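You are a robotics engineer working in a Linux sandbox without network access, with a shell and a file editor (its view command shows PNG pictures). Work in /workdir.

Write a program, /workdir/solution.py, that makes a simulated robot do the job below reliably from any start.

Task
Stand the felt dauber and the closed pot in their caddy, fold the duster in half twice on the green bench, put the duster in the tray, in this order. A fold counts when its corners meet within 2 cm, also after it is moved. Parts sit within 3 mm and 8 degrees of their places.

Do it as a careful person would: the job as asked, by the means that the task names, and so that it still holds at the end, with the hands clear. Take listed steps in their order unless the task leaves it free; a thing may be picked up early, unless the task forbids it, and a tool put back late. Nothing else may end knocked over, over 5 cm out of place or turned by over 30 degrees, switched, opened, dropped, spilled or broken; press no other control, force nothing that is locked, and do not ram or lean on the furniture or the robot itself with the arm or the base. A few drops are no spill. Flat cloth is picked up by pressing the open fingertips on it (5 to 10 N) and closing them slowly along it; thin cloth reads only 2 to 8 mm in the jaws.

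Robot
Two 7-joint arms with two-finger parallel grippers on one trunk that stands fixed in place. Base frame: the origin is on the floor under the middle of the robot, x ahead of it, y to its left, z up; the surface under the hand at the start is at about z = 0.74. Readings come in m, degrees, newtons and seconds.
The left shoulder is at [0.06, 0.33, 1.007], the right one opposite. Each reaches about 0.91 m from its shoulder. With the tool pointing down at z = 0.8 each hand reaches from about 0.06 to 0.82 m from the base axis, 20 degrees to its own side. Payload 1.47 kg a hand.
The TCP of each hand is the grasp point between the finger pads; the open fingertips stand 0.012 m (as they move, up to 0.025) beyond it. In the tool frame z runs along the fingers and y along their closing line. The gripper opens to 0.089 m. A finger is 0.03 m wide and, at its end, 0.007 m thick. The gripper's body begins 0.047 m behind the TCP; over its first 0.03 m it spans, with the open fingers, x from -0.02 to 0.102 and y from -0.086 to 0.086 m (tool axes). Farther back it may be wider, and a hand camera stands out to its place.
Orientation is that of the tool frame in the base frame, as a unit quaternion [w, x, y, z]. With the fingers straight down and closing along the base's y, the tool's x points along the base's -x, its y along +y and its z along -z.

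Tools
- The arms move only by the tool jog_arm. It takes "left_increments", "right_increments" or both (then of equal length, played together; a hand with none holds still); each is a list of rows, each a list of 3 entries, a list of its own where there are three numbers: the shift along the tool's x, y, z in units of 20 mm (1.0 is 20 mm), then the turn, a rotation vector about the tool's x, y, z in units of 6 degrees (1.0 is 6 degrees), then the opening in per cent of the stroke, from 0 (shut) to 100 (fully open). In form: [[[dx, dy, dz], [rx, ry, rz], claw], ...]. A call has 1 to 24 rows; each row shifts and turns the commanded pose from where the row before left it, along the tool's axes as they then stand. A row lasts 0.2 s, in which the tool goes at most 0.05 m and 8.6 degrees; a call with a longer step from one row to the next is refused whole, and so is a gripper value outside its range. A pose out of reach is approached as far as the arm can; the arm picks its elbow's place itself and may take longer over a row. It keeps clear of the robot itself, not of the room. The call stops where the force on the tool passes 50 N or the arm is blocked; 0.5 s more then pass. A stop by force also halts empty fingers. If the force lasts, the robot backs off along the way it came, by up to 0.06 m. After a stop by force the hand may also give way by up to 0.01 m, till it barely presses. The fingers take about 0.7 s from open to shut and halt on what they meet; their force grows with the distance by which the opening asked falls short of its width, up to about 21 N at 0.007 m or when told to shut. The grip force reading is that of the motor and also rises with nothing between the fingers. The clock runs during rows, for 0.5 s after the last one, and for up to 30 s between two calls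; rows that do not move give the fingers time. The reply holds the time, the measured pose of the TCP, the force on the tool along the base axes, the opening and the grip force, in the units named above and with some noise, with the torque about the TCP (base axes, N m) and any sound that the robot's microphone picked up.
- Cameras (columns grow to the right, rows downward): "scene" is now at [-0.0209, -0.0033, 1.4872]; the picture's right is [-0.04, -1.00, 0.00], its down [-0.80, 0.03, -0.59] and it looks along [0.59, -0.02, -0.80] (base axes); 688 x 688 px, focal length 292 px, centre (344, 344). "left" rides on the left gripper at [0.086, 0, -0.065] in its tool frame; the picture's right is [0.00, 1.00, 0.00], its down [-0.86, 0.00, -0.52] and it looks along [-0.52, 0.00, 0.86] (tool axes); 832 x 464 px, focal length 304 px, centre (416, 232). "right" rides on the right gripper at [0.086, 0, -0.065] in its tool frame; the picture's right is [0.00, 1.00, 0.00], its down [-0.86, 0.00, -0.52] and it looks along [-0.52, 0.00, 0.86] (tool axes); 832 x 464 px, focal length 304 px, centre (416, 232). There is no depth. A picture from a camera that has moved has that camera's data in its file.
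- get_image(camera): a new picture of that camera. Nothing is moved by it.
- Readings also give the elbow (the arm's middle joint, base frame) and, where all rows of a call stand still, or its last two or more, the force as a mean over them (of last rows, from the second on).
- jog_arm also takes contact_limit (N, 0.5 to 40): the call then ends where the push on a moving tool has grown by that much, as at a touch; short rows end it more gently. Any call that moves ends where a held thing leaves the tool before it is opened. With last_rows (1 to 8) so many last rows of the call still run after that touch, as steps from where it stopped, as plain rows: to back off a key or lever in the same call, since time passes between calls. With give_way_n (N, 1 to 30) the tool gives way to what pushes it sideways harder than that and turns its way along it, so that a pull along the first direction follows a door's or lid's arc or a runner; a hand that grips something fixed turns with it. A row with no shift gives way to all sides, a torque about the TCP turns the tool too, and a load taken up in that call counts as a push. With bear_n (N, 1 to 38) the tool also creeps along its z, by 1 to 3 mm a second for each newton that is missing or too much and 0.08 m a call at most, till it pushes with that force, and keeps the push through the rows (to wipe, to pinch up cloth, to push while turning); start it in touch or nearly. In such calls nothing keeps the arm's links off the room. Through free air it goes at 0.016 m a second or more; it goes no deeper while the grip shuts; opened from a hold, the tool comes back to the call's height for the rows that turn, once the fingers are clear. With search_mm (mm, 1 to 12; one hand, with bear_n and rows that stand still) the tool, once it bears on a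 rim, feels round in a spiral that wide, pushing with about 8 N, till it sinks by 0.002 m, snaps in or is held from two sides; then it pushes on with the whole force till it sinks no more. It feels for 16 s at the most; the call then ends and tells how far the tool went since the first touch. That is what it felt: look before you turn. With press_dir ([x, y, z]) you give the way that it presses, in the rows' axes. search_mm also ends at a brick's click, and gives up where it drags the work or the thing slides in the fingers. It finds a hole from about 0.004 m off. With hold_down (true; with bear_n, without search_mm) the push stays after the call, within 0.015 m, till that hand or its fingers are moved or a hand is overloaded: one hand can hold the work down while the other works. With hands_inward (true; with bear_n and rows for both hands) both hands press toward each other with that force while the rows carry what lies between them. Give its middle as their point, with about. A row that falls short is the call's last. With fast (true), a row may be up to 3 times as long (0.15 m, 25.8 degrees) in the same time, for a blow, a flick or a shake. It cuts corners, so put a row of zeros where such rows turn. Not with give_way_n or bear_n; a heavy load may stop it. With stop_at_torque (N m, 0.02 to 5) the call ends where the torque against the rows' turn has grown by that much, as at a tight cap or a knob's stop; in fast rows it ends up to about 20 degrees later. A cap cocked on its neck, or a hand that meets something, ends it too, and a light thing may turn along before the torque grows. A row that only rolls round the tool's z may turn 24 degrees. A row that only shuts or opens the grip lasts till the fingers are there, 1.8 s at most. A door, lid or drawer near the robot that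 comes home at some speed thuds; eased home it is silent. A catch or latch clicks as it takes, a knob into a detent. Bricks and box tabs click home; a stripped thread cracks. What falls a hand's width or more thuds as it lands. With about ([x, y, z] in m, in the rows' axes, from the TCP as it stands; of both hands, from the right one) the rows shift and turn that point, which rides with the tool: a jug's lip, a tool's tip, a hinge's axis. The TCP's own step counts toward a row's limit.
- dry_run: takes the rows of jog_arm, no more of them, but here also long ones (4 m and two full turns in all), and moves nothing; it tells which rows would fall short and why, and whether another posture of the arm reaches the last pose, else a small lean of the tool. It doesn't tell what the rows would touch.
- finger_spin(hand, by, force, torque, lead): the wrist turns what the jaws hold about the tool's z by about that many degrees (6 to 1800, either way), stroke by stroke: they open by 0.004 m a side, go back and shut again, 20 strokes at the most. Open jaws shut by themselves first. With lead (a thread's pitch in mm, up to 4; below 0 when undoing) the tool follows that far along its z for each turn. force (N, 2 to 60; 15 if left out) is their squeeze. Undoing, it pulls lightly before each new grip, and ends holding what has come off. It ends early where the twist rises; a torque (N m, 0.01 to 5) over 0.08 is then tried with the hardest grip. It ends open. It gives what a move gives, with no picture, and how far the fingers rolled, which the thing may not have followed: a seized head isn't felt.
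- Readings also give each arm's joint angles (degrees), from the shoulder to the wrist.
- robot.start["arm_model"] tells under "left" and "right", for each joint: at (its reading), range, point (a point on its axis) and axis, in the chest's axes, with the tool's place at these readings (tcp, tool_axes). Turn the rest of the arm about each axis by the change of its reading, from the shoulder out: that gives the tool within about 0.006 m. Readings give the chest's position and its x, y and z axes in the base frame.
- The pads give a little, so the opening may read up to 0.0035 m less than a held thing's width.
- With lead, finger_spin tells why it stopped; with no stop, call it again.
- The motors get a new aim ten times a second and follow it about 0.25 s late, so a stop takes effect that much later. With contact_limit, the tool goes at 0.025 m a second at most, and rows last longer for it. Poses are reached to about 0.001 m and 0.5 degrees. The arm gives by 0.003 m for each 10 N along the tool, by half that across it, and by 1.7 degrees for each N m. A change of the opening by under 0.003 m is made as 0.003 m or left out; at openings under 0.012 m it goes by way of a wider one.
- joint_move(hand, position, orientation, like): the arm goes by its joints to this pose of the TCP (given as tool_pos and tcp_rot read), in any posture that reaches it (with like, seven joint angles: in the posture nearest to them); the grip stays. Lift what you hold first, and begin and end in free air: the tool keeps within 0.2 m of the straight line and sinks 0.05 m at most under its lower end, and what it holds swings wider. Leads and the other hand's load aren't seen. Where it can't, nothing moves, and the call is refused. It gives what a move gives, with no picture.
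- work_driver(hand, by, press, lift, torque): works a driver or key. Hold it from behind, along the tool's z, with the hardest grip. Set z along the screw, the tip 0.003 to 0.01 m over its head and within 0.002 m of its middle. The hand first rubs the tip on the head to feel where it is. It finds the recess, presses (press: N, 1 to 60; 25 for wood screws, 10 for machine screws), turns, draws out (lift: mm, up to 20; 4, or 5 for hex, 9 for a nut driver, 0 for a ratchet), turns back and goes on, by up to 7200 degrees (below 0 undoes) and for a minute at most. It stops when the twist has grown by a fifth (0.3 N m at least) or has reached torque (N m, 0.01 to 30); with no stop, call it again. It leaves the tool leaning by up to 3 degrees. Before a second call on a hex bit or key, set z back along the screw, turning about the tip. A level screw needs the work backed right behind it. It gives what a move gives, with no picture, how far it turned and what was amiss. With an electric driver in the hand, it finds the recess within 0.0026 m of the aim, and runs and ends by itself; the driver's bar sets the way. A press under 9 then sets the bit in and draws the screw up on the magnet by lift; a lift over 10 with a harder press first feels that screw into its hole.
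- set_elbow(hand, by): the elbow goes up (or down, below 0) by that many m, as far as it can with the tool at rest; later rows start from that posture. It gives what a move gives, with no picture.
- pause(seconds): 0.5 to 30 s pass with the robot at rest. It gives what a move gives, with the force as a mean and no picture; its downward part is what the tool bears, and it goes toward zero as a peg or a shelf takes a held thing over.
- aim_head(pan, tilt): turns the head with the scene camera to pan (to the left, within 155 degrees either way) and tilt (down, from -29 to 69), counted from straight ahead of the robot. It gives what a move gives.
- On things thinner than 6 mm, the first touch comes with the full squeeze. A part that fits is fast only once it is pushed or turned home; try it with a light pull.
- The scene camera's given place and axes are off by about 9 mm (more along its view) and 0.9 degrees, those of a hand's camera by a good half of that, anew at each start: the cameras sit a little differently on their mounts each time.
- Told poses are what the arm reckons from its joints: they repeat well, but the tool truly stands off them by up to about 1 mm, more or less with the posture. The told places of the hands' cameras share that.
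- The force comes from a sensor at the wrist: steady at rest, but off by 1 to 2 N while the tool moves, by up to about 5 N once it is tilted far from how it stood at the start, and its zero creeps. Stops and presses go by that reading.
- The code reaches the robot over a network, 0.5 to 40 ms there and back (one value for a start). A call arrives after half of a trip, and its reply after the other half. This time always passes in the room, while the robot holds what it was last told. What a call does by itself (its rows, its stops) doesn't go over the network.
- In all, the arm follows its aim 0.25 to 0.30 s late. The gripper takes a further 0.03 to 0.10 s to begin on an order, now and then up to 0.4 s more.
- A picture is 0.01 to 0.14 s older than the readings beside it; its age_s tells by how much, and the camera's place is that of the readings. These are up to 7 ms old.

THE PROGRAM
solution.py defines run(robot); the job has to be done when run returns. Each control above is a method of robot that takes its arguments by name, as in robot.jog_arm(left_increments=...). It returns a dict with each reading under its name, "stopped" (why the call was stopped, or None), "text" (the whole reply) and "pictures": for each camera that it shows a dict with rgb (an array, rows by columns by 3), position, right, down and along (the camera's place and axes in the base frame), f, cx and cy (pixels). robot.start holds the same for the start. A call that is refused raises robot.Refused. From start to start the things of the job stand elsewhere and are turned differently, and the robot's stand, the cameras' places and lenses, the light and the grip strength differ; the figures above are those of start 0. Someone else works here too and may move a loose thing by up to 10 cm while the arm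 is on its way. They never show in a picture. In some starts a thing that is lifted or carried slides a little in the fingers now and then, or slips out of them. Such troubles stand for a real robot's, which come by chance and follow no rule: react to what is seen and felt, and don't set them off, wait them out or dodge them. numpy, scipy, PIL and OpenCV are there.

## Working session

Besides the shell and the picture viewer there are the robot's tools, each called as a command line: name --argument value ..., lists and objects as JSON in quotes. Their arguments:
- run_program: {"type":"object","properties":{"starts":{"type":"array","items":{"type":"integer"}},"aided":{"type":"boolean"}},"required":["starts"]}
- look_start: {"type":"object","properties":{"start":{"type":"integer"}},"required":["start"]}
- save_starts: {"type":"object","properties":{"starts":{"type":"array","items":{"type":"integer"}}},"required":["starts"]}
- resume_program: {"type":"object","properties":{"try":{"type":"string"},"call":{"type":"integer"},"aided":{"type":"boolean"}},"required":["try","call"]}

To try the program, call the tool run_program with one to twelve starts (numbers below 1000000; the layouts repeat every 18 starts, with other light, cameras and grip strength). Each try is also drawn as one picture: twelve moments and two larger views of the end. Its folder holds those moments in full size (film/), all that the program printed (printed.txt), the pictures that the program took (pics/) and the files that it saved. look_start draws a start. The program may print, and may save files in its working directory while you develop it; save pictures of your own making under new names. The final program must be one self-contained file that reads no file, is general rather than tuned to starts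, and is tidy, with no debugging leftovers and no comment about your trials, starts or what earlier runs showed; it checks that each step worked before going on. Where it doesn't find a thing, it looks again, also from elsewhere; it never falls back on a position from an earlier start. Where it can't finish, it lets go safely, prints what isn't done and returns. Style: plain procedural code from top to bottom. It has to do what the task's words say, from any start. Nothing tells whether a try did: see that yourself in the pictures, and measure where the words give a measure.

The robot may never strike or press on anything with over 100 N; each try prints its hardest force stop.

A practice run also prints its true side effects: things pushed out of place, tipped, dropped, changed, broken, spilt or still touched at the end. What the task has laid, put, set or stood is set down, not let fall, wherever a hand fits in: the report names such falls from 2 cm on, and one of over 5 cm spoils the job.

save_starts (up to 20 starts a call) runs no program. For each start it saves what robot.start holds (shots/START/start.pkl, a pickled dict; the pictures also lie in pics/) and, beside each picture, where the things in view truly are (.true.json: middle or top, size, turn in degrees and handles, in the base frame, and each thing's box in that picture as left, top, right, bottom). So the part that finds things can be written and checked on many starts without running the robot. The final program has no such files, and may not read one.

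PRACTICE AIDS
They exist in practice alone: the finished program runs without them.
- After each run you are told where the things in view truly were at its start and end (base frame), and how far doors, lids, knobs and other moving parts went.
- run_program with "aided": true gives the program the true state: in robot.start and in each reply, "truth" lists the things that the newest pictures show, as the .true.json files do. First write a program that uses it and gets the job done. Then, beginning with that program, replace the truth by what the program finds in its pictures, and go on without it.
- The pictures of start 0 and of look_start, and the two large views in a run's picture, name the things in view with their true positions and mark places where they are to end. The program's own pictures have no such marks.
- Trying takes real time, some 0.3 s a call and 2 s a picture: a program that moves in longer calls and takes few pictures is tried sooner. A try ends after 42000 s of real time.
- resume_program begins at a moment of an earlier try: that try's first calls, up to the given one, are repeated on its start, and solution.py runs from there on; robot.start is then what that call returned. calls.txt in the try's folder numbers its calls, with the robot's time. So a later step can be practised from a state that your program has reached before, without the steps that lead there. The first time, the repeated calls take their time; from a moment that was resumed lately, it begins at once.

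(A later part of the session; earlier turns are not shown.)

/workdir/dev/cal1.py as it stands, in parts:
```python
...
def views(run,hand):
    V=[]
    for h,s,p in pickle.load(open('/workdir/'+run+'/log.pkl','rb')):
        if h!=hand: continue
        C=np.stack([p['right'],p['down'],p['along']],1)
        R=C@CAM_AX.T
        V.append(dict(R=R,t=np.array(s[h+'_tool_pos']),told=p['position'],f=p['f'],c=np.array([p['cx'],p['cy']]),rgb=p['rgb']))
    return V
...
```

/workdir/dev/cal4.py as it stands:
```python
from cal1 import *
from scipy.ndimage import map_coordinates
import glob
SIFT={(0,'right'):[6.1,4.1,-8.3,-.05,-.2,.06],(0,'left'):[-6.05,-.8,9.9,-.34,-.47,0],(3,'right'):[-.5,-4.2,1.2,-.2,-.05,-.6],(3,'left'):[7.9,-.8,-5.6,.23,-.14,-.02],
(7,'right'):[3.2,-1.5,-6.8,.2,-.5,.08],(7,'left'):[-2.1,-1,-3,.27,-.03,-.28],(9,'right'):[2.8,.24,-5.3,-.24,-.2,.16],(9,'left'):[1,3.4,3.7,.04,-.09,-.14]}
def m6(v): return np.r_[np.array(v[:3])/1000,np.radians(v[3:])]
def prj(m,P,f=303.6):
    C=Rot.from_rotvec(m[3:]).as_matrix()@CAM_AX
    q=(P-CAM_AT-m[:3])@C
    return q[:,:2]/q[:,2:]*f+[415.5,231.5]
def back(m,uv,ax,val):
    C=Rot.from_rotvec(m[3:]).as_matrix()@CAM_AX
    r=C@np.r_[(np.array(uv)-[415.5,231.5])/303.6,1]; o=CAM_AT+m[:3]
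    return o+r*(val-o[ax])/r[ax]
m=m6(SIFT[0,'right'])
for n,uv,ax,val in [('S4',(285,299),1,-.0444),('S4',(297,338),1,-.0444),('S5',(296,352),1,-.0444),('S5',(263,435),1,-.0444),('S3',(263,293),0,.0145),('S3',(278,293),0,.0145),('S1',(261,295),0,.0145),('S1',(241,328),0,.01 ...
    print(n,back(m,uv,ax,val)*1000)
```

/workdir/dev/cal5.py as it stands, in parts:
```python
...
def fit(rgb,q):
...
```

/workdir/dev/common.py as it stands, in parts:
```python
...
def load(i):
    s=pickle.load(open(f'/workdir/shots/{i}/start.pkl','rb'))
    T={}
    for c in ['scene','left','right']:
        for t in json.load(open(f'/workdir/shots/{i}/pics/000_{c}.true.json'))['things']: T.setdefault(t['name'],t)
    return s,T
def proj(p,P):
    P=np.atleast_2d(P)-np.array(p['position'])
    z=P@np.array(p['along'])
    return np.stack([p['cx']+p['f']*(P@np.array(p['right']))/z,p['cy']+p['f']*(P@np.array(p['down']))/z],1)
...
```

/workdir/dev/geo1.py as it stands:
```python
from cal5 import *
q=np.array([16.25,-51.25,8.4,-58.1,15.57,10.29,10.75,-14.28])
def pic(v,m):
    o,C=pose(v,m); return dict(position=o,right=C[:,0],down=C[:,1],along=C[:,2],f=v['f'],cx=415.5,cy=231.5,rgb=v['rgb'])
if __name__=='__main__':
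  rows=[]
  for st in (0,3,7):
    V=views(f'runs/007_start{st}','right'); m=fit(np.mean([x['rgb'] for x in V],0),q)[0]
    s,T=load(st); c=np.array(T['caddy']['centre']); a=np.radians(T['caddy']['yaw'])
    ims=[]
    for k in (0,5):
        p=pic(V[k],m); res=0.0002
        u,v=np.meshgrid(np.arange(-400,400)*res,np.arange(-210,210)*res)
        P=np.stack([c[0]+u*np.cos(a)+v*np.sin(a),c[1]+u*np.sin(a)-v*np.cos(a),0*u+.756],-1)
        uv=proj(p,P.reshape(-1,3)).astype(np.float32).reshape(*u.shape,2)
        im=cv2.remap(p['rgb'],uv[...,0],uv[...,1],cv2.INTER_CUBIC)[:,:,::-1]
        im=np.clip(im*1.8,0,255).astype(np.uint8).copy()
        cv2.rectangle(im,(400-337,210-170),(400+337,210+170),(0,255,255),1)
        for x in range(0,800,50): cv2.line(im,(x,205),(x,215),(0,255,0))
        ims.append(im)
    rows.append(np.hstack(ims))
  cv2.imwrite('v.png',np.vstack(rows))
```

View /workdir/dev/v.png

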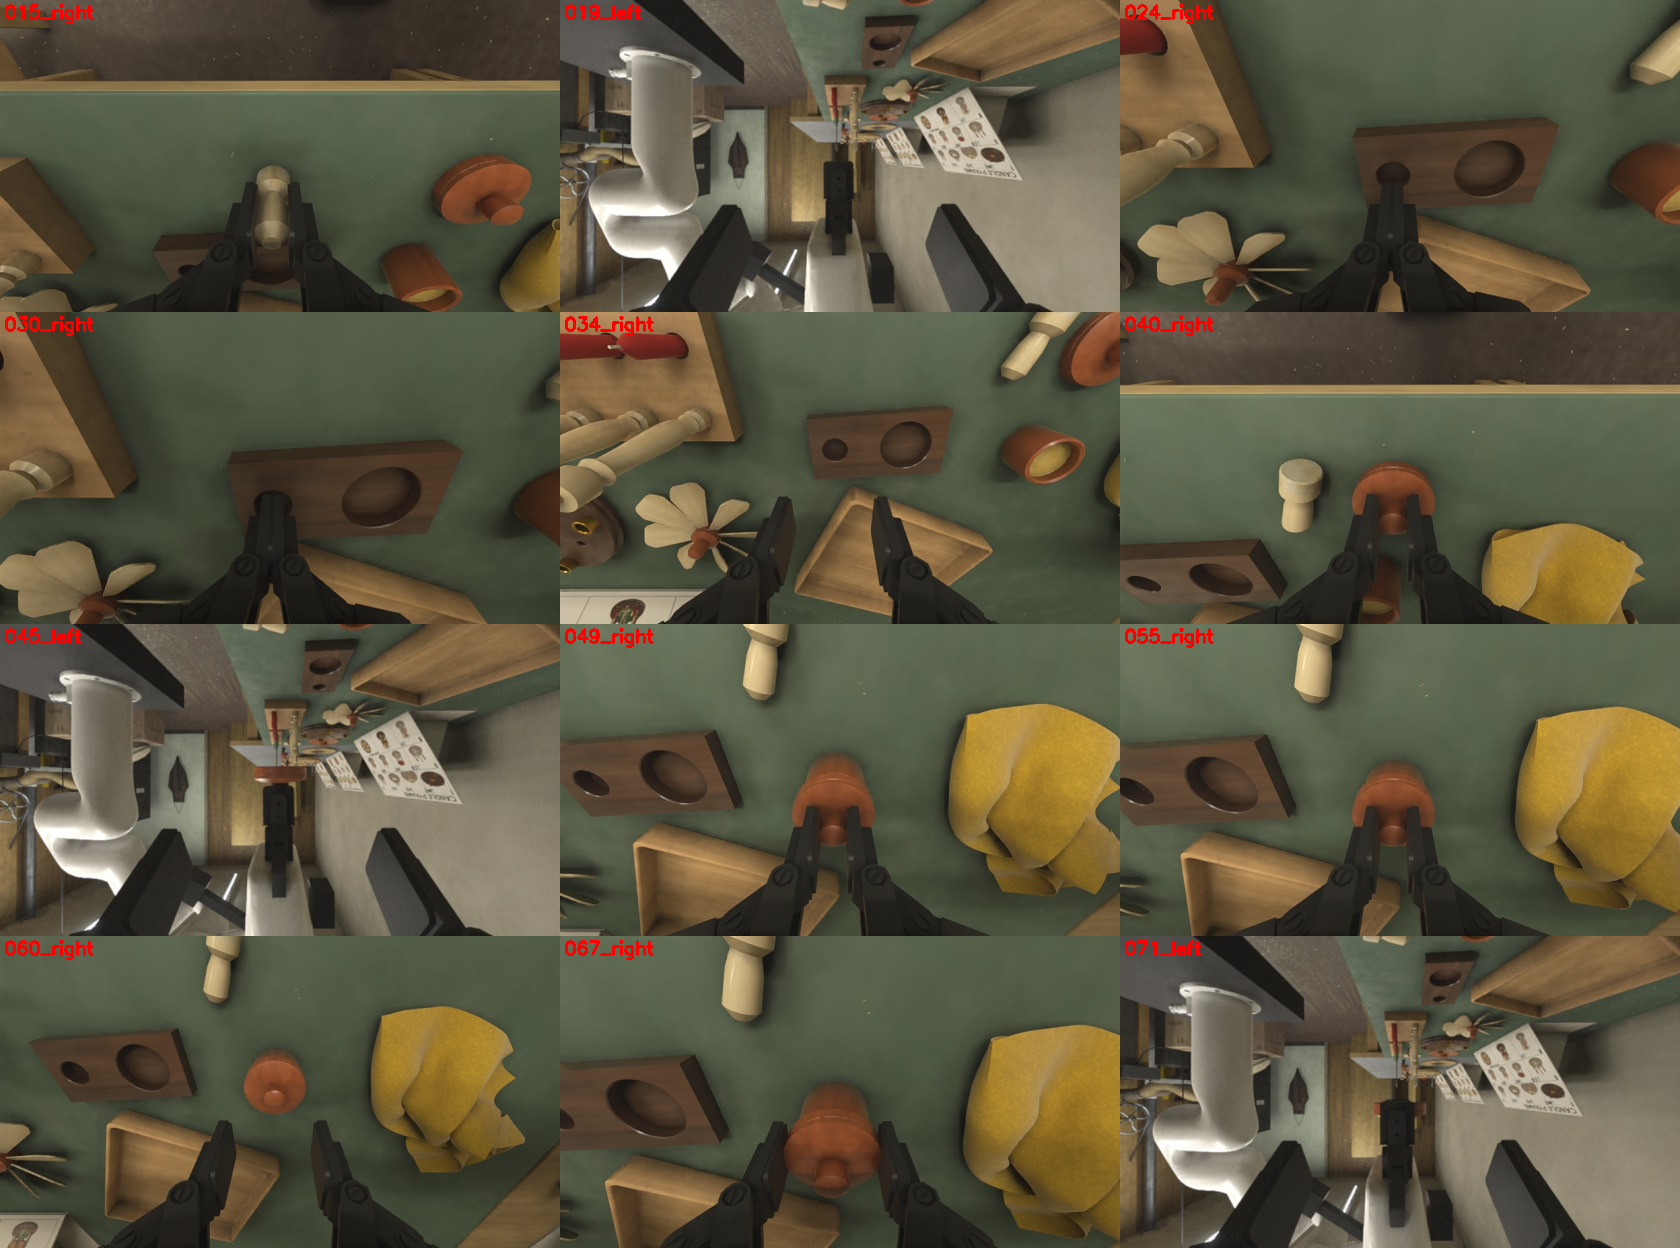

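```bash
cd /workdir/dev; sed -i 's/^for n,uv,ax,val in/for n,uv,ax,val in [] and/' cal4.py; cat > geo2.py <<'E'
from geo1 import *
def side(p,c,res=0.0002):
    # picture resampled on the vertical plane through the axis, facing the camera
    d=np.r_[c[:2]-p['position'][:2],0]; d/=np.linalg.norm(d); e=np.array([d[1],-d[0],0])
    u,v=np.meshgrid(np.arange(-175,175)*res,np.arange(400,-100,-1)*res)
    P=np.r_[c[:2],c[2]]+u[...,None]*e+v[...,None]*[0,0,1]
    uv=proj(p,P.reshape(-1,3)).astype(np.float32).reshape(*u.shape,2)
    return cv2.remap(p['rgb'],uv[...,0],uv[...,1],cv2.INTER_CUBIC)[:,:,::-1].copy()
PROF={'felt dauber':[(0,10.5),(2,12),(12,12),(16,8),(30,9),(42,10),(48,10),(54,5)],'turned pot':[(0,23.5),(1,24.5),(37,24.5),(38,23.7)],'turned lid':[(0,27),(8,27),(9,28),(12,28),(16,9),(30,9),(32,7)]}
def over(p,c,name,z=5):
    u=proj(p,np.r_[c[:2],c[2]+.02])[0]; x0,y0=int(u[0]-65),int(u[1]-65)
    im=cv2.warpAffine(p['rgb'][:,:,::-1],np.array([[3,0,-3*x0],[0,3,-3*y0]],float),(400,400),flags=cv2.INTER_CUBIC)
    im=np.clip(im*1.4,0,255).astype(np.uint8)
    a=np.linspace(0,2*np.pi,40)
    for h,r in PROF[name]:
        for w in (proj(p,np.c_[c[0]+r/1e3*np.cos(a),c[1]+r/1e3*np.sin(a),0*a+c[2]+h/1e3])-[x0,y0])*3: cv2.circle(im,(int(round(w[0])),int(round(w[1]))),1,(255,255,0),-1)
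    return im
V=views('runs/007_start0','right'); m=fit(np.mean([x['rgb'] for x in V],0),q)[0]; s,T=load(0)
rows=[]
for n,ks in (('felt dauber',(14,15,11,12)),('turned pot',(8,9,12,6)),('turned lid',(11,12,14,9))):
    rows.append(np.hstack([over(pic(V[k],m),np.r_[T[n]['centre'][:2],.74],n) for k in ks]))
V=views('runs/008_start0','left'); m=fit(np.mean([x['rgb'] for x in V],0),q)[0]
a=side(pic(V[2],m),np.array([.421,-.131,.925]))[100:]
im=cv2.imread('../runs/008_start0/pics/040_right.png')[200:360,230:330]; b=cv2.resize(im,(250,400),interpolation=cv2.INTER_CUBIC)
im=cv2.imread('../runs/008_start0/pics/049_right.png')[0:130,240:350]; b2=cv2.resize(im,(338,400),interpolation=cv2.INTER_CUBIC)
r=np.hstack([a,b,b2]); rows.append(cv2.copyMakeBorder(r,0,0,0,1600-r.shape[1],0))
cv2.imwrite('v.png',np.vstack(rows))
E
python3 geo2.py
cat > col1.py <<'E'
from geo1 import *
out={}
for i in range(18):
    s,T=load(i)
    for h in ('left','right'):
        p=dict(s['pictures'][h]); C=np.stack([p['right'],p['down'],p['along']],1)
        v=dict(R=C@CAM_AX.T,t=np.array(s[h+'_tool_pos']),told=p['position'],f=p['f'],rgb=p['rgb'])
        p=pic(v,fit(p['rgb'],q)[0]); L=np.log(cv2.GaussianBlur(p['rgb'].astype(np.float32),(0,0),1)+4)
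        F=np.stack([L[...,0]-L[...,1],L[...,2]-L[...,1],L[...,1]],-1)
        g=(F[...,0]<-.1)&(F[...,1]<0.03)&(F[...,2]>3.9); ref=np.median(F[g],0)
        out.setdefault('REF',[]).append(ref); out.setdefault('bench',[]).extend((F[g]-ref)[::300])
        a=np.linspace(0,6.28,12); cy=np.radians(T['caddy']['yaw']); b=T['green bench']['top']
        ring=lambda c,r,z:np.c_[c[0]+r*np.cos(a),c[1]+r*np.sin(a),0*a+z]
        for n,P in dict(lid=ring(T['turned lid']['centre'],.019,.754),wax=ring(T['turned pot']['centre'],.008,.772),potside=ring(T['turned pot']['centre'],.003,.745),dauber=np.vstack([ring(T['felt dauber']['centre'],.003,z) for z in (.75,.77,.785)]),caddy=ring(T['caddy']['centre'],.028,.756),tray=ring(T['tray']['top'],.06,.745),duster=ring(T['duster']['centre'],.03,.77),wood=ring([b[0]-.22,b[1]+.69],.03,.74)).items():
            u=proj(p,P); ok=(u[:,0]>0)&(u[:,0]<830)&(u[:,1]>0)&(u[:,1]<280)
            if n=='potside': ok&=np.linalg.norm(np.array(T['turned pot']['centre'][:2])-p['position'][:2])>.2
            u=u[ok].round().astype(int); out.setdefault(n,[]).extend(F[u[:,1],u[:,0]]-ref)
for n,v in out.items():
    v=np.array(v); print(n,len(v),*[np.percentile(v[:,k],[1,10,50,90,99]).round(2) for k in range(3)])
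E
python3 col1.py
```

```text
REF 36 [-0.19 -0.16 -0.12 -0.11 -0.1 ] [-0.39 -0.24 -0.19 -0.15 -0.12] [4.23 4.32 4.47 4.58 4.62]
bench 12250 [-0.03 -0.02  0.    0.02  0.04] [-0.04 -0.02 -0.    0.02  0.03] [-0.35 -0.17 -0.    0.14  0.24]
lid 280 [0.43 0.57 0.64 0.67 0.7 ] [-0.3  -0.26 -0.21 -0.09  0.03] [-0.4  -0.25 -0.11  0.17  0.45]
wax 330 [0.26 0.29 0.3  0.32 0.39] [-0.43 -0.41 -0.38 -0.33 -0.15] [0.19 0.32 0.45 0.57 0.66]
potside 168 [0.3  0.36 0.55 0.64 0.66] [-0.4  -0.32 -0.21 -0.14 -0.05] [-0.72 -0.66 -0.23  0.26  0.39]
dauber 994 [0.22 0.22 0.24 0.26 0.28] [-0.19 -0.14 -0.09 -0.06 -0.02] [-0.12  0.08  0.48  0.72  0.79]
caddy 406 [0.28 0.33 0.37 0.4  0.47] [-0.09 -0.07 -0.03  0.03  0.16] [-1.05 -0.62 -0.37 -0.25 -0.16]
tray 232 [0.33 0.34 0.35 0.38 0.45] [-0.22 -0.21 -0.19 -0.17 -0.01] [0.22 0.3  0.39 0.46 0.51]
duster 356 [0.29 0.32 0.34 0.37 0.44] [-0.85 -0.8  -0.58 -0.37 -0.21] [-0.56 -0.17  0.21  0.47  0.58]
wood 219 [0.29 0.3  0.32 0.33 0.35] [-0.22 -0.21 -0.18 -0.15 -0.14] [-0.06  0.01  0.12  0.23  0.29]
```

View /workdir/dev/v.png

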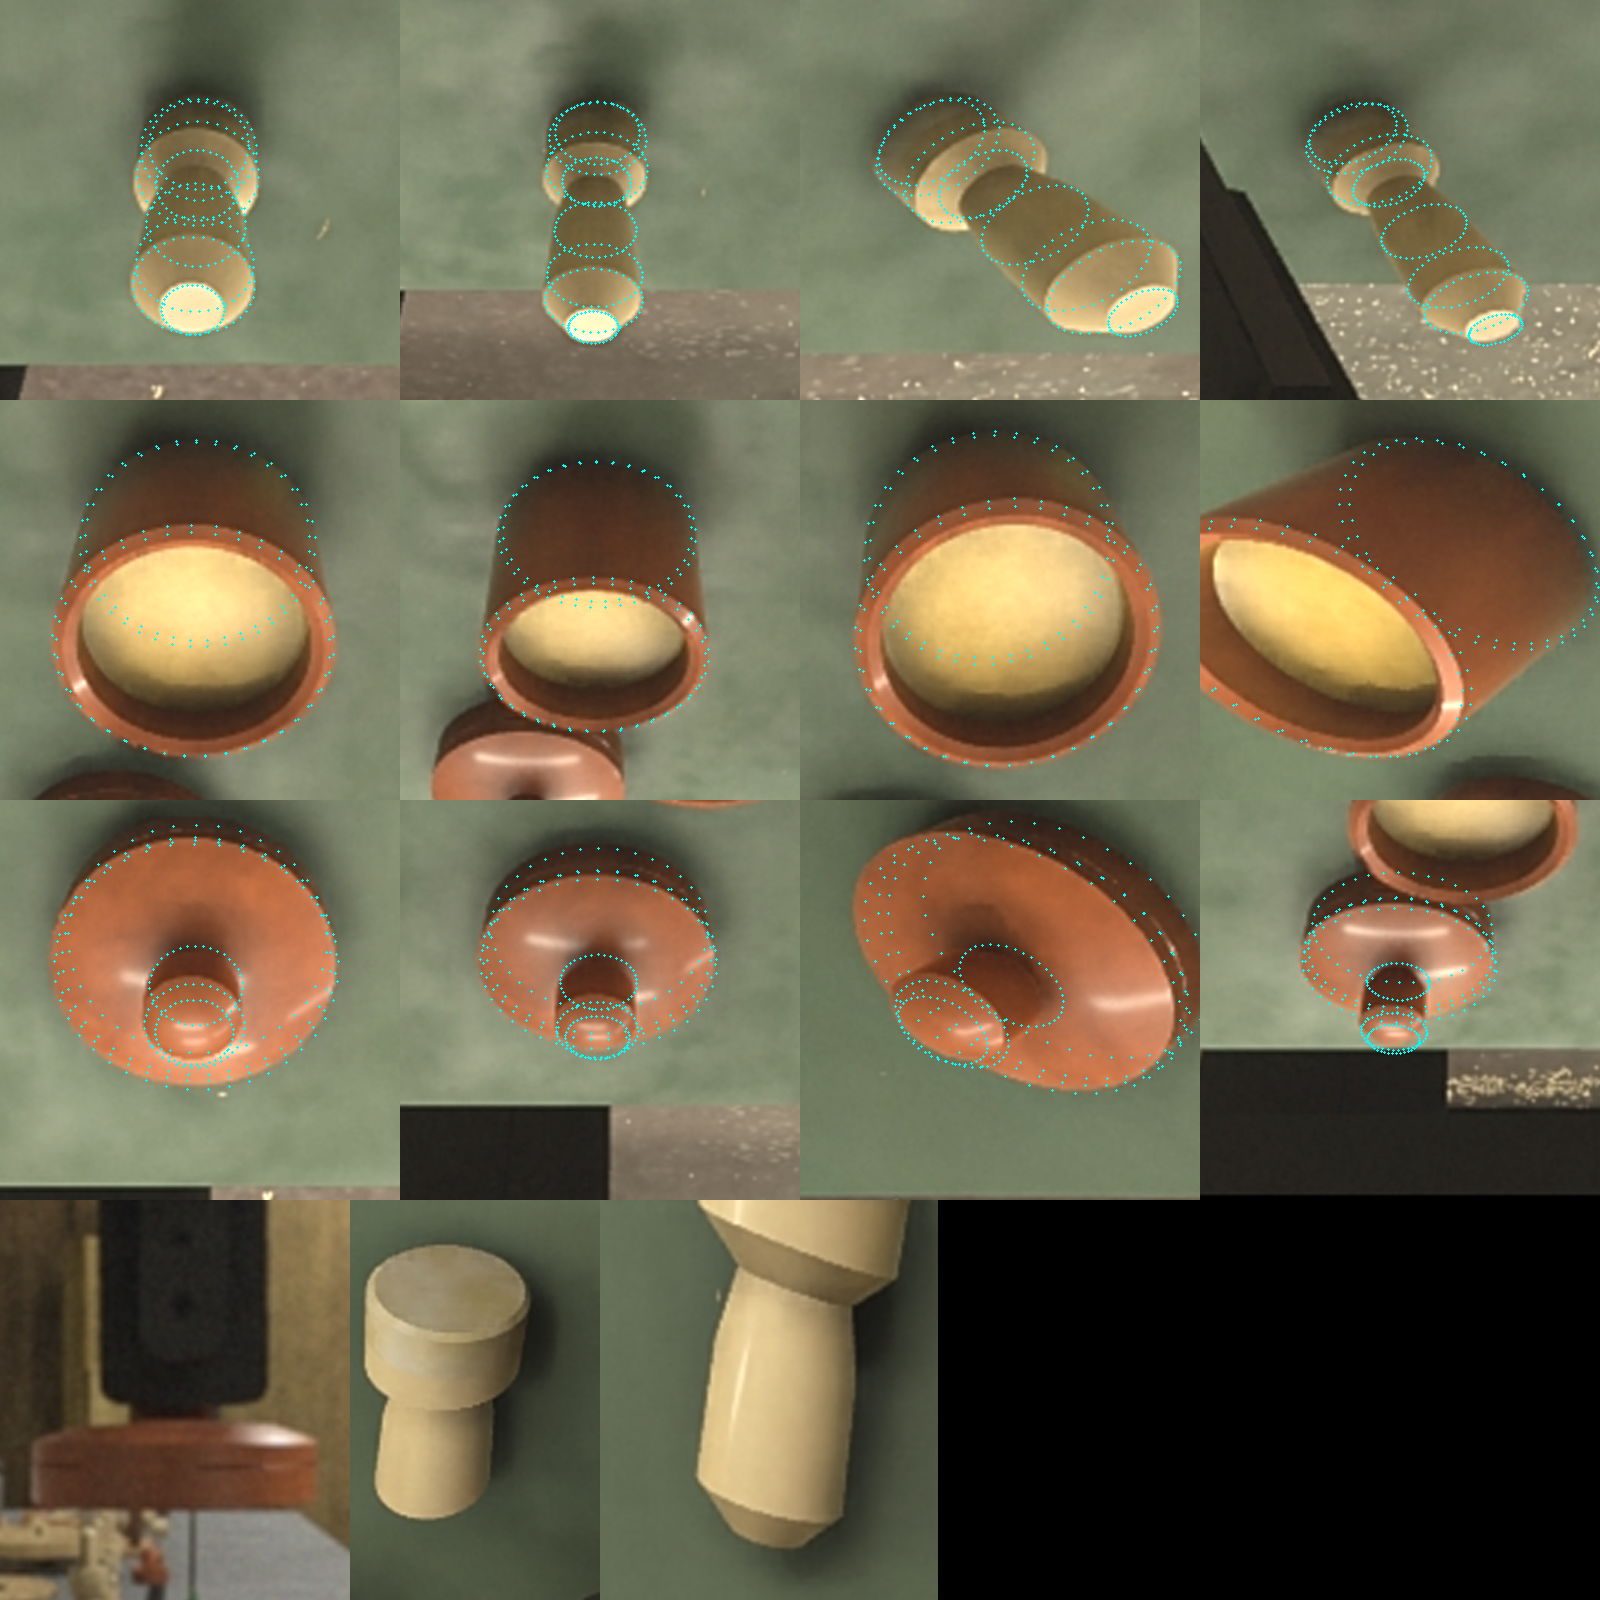

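```bash
cd /workdir; ls; ls dev runs; cat dev/base.py; nproc; free -g
```

```text
dev
pics
runs
shots
solution.py
start0
dev:
base.py
cal1.py
cal2.py
cal3.py
cal4.py
cal5.py
col1.py
common.py
dust0.png
dust1.png
e1.py
e2.py
e3.py
e4.py
e5.py
geo1.py
geo2.py
mont.py
scenes0.png
scenes1.png
v.png

runs:
002_start0
003_start0
004_start3
005_start3
006_start3
007_start0
007_start3
007_start7
007_start9
008_start0
import time, pickle
import numpy as np, cv2
from scipy.spatial.transform import Rotation as Rot

S = {}

def note(r):
    S['r'] = r
    return r

def pos(h): return np.array(S['r'][h + '_tool_pos'], float)
def rot(h):
    w, x, y, z = S['r'][h + '_tcp_rot']
    return Rot.from_quat([x, y, z, w]).as_matrix()
def width(h): return S['r'][h + '_grip_width']
def force(h): return np.array(S['r'][h + '_force'])

def down(yaw=0., pitch=0., roll=0.):
    """Fingers down; yaw about base z; pitch>0 tips the fingers away from the camera side (forward at yaw 0)."""
    R0 = np.array([[-1., 0, 0], [0, 1, 0], [0, 0, -1]])
    return Rot.from_euler('ZYX', [yaw, -pitch, roll], degrees=True).as_matrix() @ R0

CMD = {}
def sync(h): CMD[h] = (pos(h), rot(h))
def begin(robot):
    S['robot'] = robot; note(robot.start); sync('left'); sync('right')
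    for h in G: G[h] = 100. if width(h) > 0.08 else (0. if S['r'][h + '_grip_force'] > 5 else width(h) / 0.00089)

def rows_for(h, poses):
    p, R = CMD[h]
    rows = []
    for q, Q, g in poses:
        rows.append([(R.T @ (q - p) / 0.02).tolist(), (np.degrees(Rot.from_matrix(R.T @ Q).as_rotvec()) / 6).tolist(), float(g)])
        p, R = q, Q
    return rows

def line(p, R, q, Q, g, n):
    rv = Rot.from_matrix(R.T @ Q).as_rotvec()
    return [(p + (q - p) * k / n, R @ Rot.from_rotvec(rv * k / n).as_matrix(), g) for k in range(1, n + 1)]

def steps(p, R, q, Q, step=0.04):
    a = np.degrees(np.linalg.norm(Rot.from_matrix(R.T @ Q).as_rotvec()))
    return max(1, int(np.ceil(max(np.linalg.norm(q - p) / step, a / 8.0))))

G = {'left': 100., 'right': 100.}
def play(paths, **kw):
    n = max(len(v) for v in paths.values())
    paths = {h: v + [v[-1]] * (n - len(v)) for h, v in paths.items()}
    for k in range(0, n, 24):
        args = {h + '_increments': rows_for(h, v[k:k + 24]) for h, v in paths.items()}
        r = note(S['robot'].jog_arm(**args, **kw))
        short = 'out of reach' in r['text']
        for h, v in paths.items():
            CMD[h] = v[k:k + 24][-1][:2]; G[h] = v[k:k + 24][-1][2]
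            if r['stopped'] or short or 'bear_n' in kw: sync(h)
        if short: print('SHORT', [l for l in r['text'].split('\n') if 'out of reach' in l])
        if r['stopped'] and 'contact_limit' not in kw: print('STOP', r['stopped'])
        if r['stopped'] or short: break
    return S['r']

def move(h, q=None, Q=None, g=None, step=0.04, hold=0, **kw):
    P = path(h, [(q, Q, g)], step)
    return play({h: P + [P[-1]] * hold}, **kw)

def path2(pts, step=0.02):
    cur = dict(CMD); out = {'left': [], 'right': []}
    for pair in pts:
        t = {}
        for h, (q, Q, g) in zip(('left', 'right'), pair):
            t[h] = (*cur[h], cur[h][0] if q is None else np.array(q, float), cur[h][1] if Q is None else Q, G[h] if g is None else g)
        n = max(steps(*v[:4], step) for v in t.values())
        for h, v in t.items():
            out[h] += line(*v, n); cur[h] = v[2:4]
    return out

def move2(a, b, step=0.04, hold=0, **kw):
    return play({h: v + [v[-1]] * hold for h, v in path2([(a, b)], step).items()}, **kw)

def shot(c):
    r = S['robot'].get_image(camera=c)
    S['img'] = r
    return r['pictures'][c]

def truth(name, r=None):
    t = (r or S['r']).get('truth')
    if isinstance(t, dict): t = t.get('things', t)
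    for x in t or []:
        if x['name'] == name: return x

def look_at(cam, tgt, yaw=None):
    """Tool pose that puts the hand camera at cam, looking at tgt."""
    d = np.array(tgt, float) - np.array(cam, float)
    if yaw is None: yaw = np.degrees(np.arctan2(d[1], d[0]))
    tilt = np.degrees(np.arctan2(d[0] * np.cos(np.radians(yaw)) + d[1] * np.sin(np.radians(yaw)), -d[2]))
    R = down(yaw, tilt - 31.2)
    return np.array(cam) - R @ np.array([0.086, 0, -0.065]), R

def brief(tag=''):
    r = S['r']
    print(tag, 't', r['time'], 'L', r['left_tool_pos'], r['left_force'], r['left_grip_width'], r['left_grip_force'], '| R', r['right_tool_pos'], r['right_force'], r['right_grip_width'], r['right_grip_force'], r['stopped'])
    d = truth('duster')
    if d: print('     ', d['own_corners'], d['lies_open'], d['top_z'])

def pinch(h, xy, yaw, g0=50, z=0.74, n=8, bear=7):
    move(h, [xy[0], xy[1], z + 0.10], down(yaw), g0)
    move(h, [xy[0], xy[1], z + 0.035], down(yaw), g0); brief('above')
    move(h, [xy[0], xy[1], z + 0.005], down(yaw), g0, step=0.005, contact_limit=3); brief('touch')
    p, R = CMD[h]
    play({h: [(p, R, g0)] * 2 + [(p, R, g0 * (1 - k / n)) for k in range(1, n + 1)] + [(p, R, 0)] * 2}, bear_n=bear); brief('pinched')

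def project(p, P):
    P = np.atleast_2d(P) - np.array(p['position'])
    z = P @ np.array(p['along'])
    return np.stack([p['cx'] + p['f'] * (P @ np.array(p['right'])) / z, p['cy'] + p['f'] * (P @ np.array(p['down'])) / z], 1)

DBG = []
def snap(cam, tag, c=None, half=0.25, res=0.00125, raw=False):
    p = shot(cam); d = truth('duster', S['img'])
    if c is None: c = d['centre']
    n = int(2 * half / res); g = (np.arange(n) - n / 2) * res
    X = c[0] - g[:, None] + 0 * g[None, :]; Y = c[1] - g[None, :] + 0 * g[:, None]
    uv = project(p, np.stack([X.ravel(), Y.ravel(), np.full(X.size, 0.742)], 1)).astype(np.float32)
    im = cv2.remap(p['rgb'], uv[:, 0].reshape(n, n), uv[:, 1].reshape(n, n), cv2.INTER_LINEAR)[:, :, ::-1].copy()
    if raw:
        im = p['rgb'][:, :, ::-1]; h, w = im.shape[:2]; im = cv2.resize(im[:, (w - h) // 2:(w + h) // 2], (n, n), interpolation=cv2.INTER_AREA)
    elif d:
        for k, q in enumerate(d['own_corners']):
            u = (int(n / 2 - (q[1] - c[1]) / res), int(n / 2 - (q[0] - c[0]) / res))
            cv2.circle(im, u, 3, (255, 0, 0), 1); cv2.putText(im, str(k), (u[0] + 5, u[1]), 0, 0.5, (255, 0, 0), 1)
    cv2.putText(im, str(tag) + (' %.2f' % d['lies_open'] if d else ''), (4, 16), 0, 0.55, (0, 0, 255), 2)
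    DBG.append(cv2.resize(im, (400, 400)))
    r = DBG + [np.zeros((400, 400, 3), np.uint8)] * (-len(DBG) % 4)
    cv2.imwrite('dbg.jpg', np.vstack([np.hstack(r[k:k + 4]) for k in range(0, len(r), 4)]))
    return p

def path(h, pts, step=0.02):
    p, R = CMD[h]; out = []
    for q, Q, g in pts:
        q = p if q is None else np.array(q, float); Q = R if Q is None else Q
        out += line(p, R, q, Q, G[h] if g is None else g, steps(p, R, q, Q, step)); p, R = q, Q
    return out
2
               total        used        free      shared  buff/cache   available
Mem:               3           0           3           0           0           3
Swap:              0           0           0
```

```bash
cd /workdir; cat dev/common.py dev/cal5.py dev/geo1.py; cat dev/e5.py; cat dev/mont.py
```

```text
import pickle,json,cv2,numpy as np
def load(i):
    s=pickle.load(open(f'/workdir/shots/{i}/start.pkl','rb'))
    T={}
    for c in ['scene','left','right']:
        for t in json.load(open(f'/workdir/shots/{i}/pics/000_{c}.true.json'))['things']: T.setdefault(t['name'],t)
    return s,T
def proj(p,P):
    P=np.atleast_2d(P)-np.array(p['position'])
    z=P@np.array(p['along'])
    return np.stack([p['cx']+p['f']*(P@np.array(p['right']))/z,p['cy']+p['f']*(P@np.array(p['down']))/z],1)
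def ortho(p,c,half,z=0.74,res=0.001):
    n=int(2*half/res)
    g=(np.arange(n)-n/2)*res
    X=c[0]-g[:,None]+0*g[None,:]; Y=c[1]-g[None,:]+0*g[:,None]
    uv=proj(p,np.stack([X.ravel(),Y.ravel(),np.full(X.size,z)],1)).astype(np.float32)
    return cv2.remap(p['rgb'],uv[:,0].reshape(n,n),uv[:,1].reshape(n,n),cv2.INTER_CUBIC)
def o2p(P,c,half,res=0.001):
    n=int(2*half/res)
    return (int(round(n/2-(P[1]-c[1])/res)),int(round(n/2-(P[0]-c[0])/res)))
def loadpic(f):
    p=json.load(open(f[:-4]+'.json')); p['rgb']=cv2.imread(f)[:,:,::-1].copy()
    for k in ['position','right','down','along']: p[k]=np.array(p[k])
    return p
from cal4 import *
def model(q):
    x1,y1,x2,y2,x3,z3,z4,x5=q
    segs=[((x1,y1,9),(x1,y1,-3),8,-1),((x2,y2,-8),(x2,y2,-23),12,-1),((x3,-51,z3),(x3,-48,z3),5,1),((11,-44.4,z4),(-8,-44.4,z4),10,1),((x5,-44.4,5),(x5,-44.4,-21),16,1)]
    P=[];D=[];Sg=[]
    for s in (1,-1):
        for a,b,n,sg in segs:
            a=np.array(a)*[1,s,1]/1000;b=np.array(b)*[1,s,1]/1000
            P.append(np.linspace(a,b,n)); D.append(np.tile((b-a)/np.linalg.norm(b-a),(n,1))); Sg+= [sg*s]*n
    return np.vstack(P),np.vstack(D),np.array(Sg)
def normals(m,P,D,Sg):
    u=prj(m,P); t=prj(m,P+D*1e-3)-u; t/=np.linalg.norm(t,axis=1,keepdims=True)
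    return u,np.c_[t[:,1],-t[:,0]]*Sg[:,None]
def samp(g,U): return map_coordinates(g,[U[...,1],U[...,0]],order=1,mode='nearest')
def edges(g,u,n,r):
    s=np.arange(-r,r+.01,.25)
    pr=samp(g,u[:,None]+n[:,None]*(s+.75)[None,:,None])-samp(g,u[:,None]+n[:,None]*(s-.75)[None,:,None])
    k=np.clip(pr.argmax(1),1,len(s)-2); i=np.arange(len(k))
    a,b,c=pr[i,k-1],pr[i,k],pr[i,k+1]
    return u+n*(s[k]+.25*np.clip(.5*(a-c)/np.minimum(a-2*b+c,-1e-9),-1,1))[:,None],b
def fit(rgb,q):
    P,D,Sg=model(q)
    g=cv2.GaussianBlur(rgb.astype(np.float32).mean(2),(0,0),.8)
    gl=np.log(cv2.GaussianBlur(g,(0,0),1.2)+10)
    best=(-1e9,)
    G=np.stack(np.meshgrid(*[np.arange(-.016,.0161,.001)]*3),-1).reshape(-1,3)
    _,n=normals(np.zeros(6),P,D,Sg)
    qq=(P[None]-CAM_AT-G[:,None])@CAM_AX; U=qq[...,:2]/qq[...,2:]*303.6+[415.5,231.5]
    sc=np.clip(samp(gl,U+2.5*n)-samp(gl,U-2.5*n),-.3,.3).mean(1)
    m=np.r_[G[sc.argmax()],0,0,0]
    for r in (5,3,2):
        u,n=normals(m,P,D,Sg); e,w=edges(g,u,n,r); w=np.clip(w/8,0,1)
        f=lambda x:np.r_[w*((prj(x,P)-e)*n).sum(1),x[3:]/np.radians(.35)*.3]
        R=least_squares(f,m,loss='cauchy',f_scale=.4,x_scale=[.001]*3+[.003]*3); m=R.x
    return m,e,n,w,np.median(np.abs(R.fun[:-3])),sc.max()
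q=np.array([14.5,-52.4,12.5,-55,14.5,11.15,10.6,-13.4])
if __name__=='__main__':
  for it in range(2):
    obs=[]
    for (st,h),v in SIFT.items():
        V=views(f'runs/007_start{st}',h)
        m,e,n,w,res,sc=fit(np.mean([x['rgb'] for x in V],0),q); obs.append((m,e,n,w,m6(v)))
        m1=fit(V[0]['rgb'],q)[0]
        print(st,h,(m[:3]*1000).round(1),np.degrees(m[3:]).round(2),round(res,2),round(sc,2),'sift',v,'single',(m1[:3]*1000).round(1),np.degrees(m1[3:]).round(2))
    for i in range(18):
        s,T=load(i)
        for h in ('left','right'):
            m,e,n,w,res,sc=fit(s['pictures'][h]['rgb'],q); obs.append((m,e,n,w,None))
            if res>.25 or sc<.24: print('bad',i,h,res,sc)
    ms=np.array([o[0] for o in obs[8:]]); print('mean',ms.mean(0)[:3]*1000,np.degrees(ms.mean(0)[3:]),'sd',ms.std(0)[:3]*1000,np.degrees(ms.std(0)[3:]))
    def F(x):
        P=model(x[:8])[0]; out=[]
        for k,(m,e,n,w,s) in enumerate(obs):
            mm=x[8+6*k:14+6*k]*1e-3
            out.append(w*((prj(mm,P)-e)*n).sum(1))
            out.append(mm[3:]/np.radians(.35)*.3 if s is None else (mm-s)/np.r_[[.001]*3,[np.radians(.15)]*3]*.3)
        out.append((x[:8]-q)*.1)
        return np.concatenate(out)
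    R=least_squares(F,np.r_[q,np.concatenate([o[0] for o in obs])*1000],loss='soft_l1',f_scale=.4,max_nfev=12)
    q=R.x[:8]; print('q',q)
from cal5 import *
q=np.array([16.25,-51.25,8.4,-58.1,15.57,10.29,10.75,-14.28])
def pic(v,m):
    o,C=pose(v,m); return dict(position=o,right=C[:,0],down=C[:,1],along=C[:,2],f=v['f'],cx=415.5,cy=231.5,rgb=v['rgb'])
if __name__=='__main__':
  rows=[]
  for st in (0,3,7):
    V=views(f'runs/007_start{st}','right'); m=fit(np.mean([x['rgb'] for x in V],0),q)[0]
    s,T=load(st); c=np.array(T['caddy']['centre']); a=np.radians(T['caddy']['yaw'])
    ims=[]
    for k in (0,5):
        p=pic(V[k],m); res=0.0002
        u,v=np.meshgrid(np.arange(-400,400)*res,np.arange(-210,210)*res)
        P=np.stack([c[0]+u*np.cos(a)+v*np.sin(a),c[1]+u*np.sin(a)-v*np.cos(a),0*u+.756],-1)
        uv=proj(p,P.reshape(-1,3)).astype(np.float32).reshape(*u.shape,2)
        im=cv2.remap(p['rgb'],uv[...,0],uv[...,1],cv2.INTER_CUBIC)[:,:,::-1]
        im=np.clip(im*1.8,0,255).astype(np.uint8).copy()
        cv2.rectangle(im,(400-337,210-170),(400+337,210+170),(0,255,255),1)
        for x in range(0,800,50): cv2.line(im,(x,205),(x,215),(0,255,0))
        ims.append(im)
    rows.append(np.hstack(ims))
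  cv2.imwrite('v.png',np.vstack(rows))
def run(robot):
    begin(robot)
    log=[]
    def one(h):
        note(robot.pause(seconds=0.5))
        p=shot(h); log.append((h,{k:v for k,v in S['r'].items() if k not in('pictures',)},p))
    def tr(n):
        t=truth(n); print('   ',n,t and (t['centre'],t['tilt'],t['foot_top_z']), S['r']['right_tool_pos'],S['r']['right_force'],width('right'),S['r']['stopped'])
    T={n:np.array(truth(n)['centre']) for n in ['caddy','turned pot','turned lid','felt dauber','duster']}
    a=np.radians(truth('caddy')['yaw']); ax=np.array([np.cos(a),np.sin(a),0])
    one('left'); one('right')
    move('left',[0.4,0.25,1.05],down(130)); move('left',[0.42,0.15,1.0],down(270)); move('left',[0.42,0.0,0.98],down(270,58))
    R=down(0)
    for n,zg,g0,dest in [('felt dauber',0.787,55,T['caddy']+0.043*ax),('turned lid',0.785,55,T['turned pot'])]:
        c=T[n]
        move('right',[c[0],c[1],0.86],R,g0); move('right',[c[0],c[1],zg],R,g0,hold=1); 
        move('right',None,None,0); tr(n); one('right')
        move('right',[c[0],c[1],0.86],R,0); move('right',[0.42,-0.13,0.97],R,0); one('left'); tr(n)
        move('right',[dest[0],dest[1],0.86],R,0); move('right',[dest[0],dest[1],zg+(0.02 if n=='felt dauber' else 0.042)],R,0,hold=2); tr(n); one('right')
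        for k in range(3):
            move('right',[dest[0],dest[1],zg],R,0,step=0.004,contact_limit=4); tr(n)
        one('right')
        move('right',None,None,g0); move('right',[dest[0],dest[1],0.87],R); one('right'); tr(n)
    c=T['turned pot']
    move('right',None,None,100)
    move('right',[c[0],c[1],0.79],R,100); move('right',None,None,0); tr('turned pot');tr('turned lid')
    move('right',[c[0],c[1],0.80],R,0); one('right'); tr('turned pot');tr('turned lid')
    move('right',[c[0],c[1],0.86],R,0); move('right',[0.42,-0.13,0.97],R,0); one('left');  tr('turned pot');tr('turned lid')
    pickle.dump(log,open('log.pkl','wb'))
import cv2,glob,sys,numpy as np,os
def mont(files,cols=3,w=560,out='/workdir/dev/v.png'):
    ims=[]
    for f in files:
        im=cv2.imread(f); s=w/im.shape[1]; im=cv2.resize(im,None,fx=s,fy=s,interpolation=cv2.INTER_AREA)
        cv2.putText(im,os.path.basename(f)[:-4],(4,18),0,0.6,(0,0,255),2); ims.append(im)
    rows=[]
    for k in range(0,len(ims),cols):
        r=ims[k:k+cols]; H=max(i.shape[0] for i in r)
        r=[cv2.copyMakeBorder(i,0,H-i.shape[0],0,w-i.shape[1],0) for i in r]+[np.zeros((H,w,3),np.uint8)]*(cols-len(r))
        rows.append(np.hstack(r))
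    cv2.imwrite(out,np.vstack(rows))
if __name__=='__main__':
    cols=int(sys.argv[1]); w=int(sys.argv[2]); mont(sys.argv[3:],cols,w)
```

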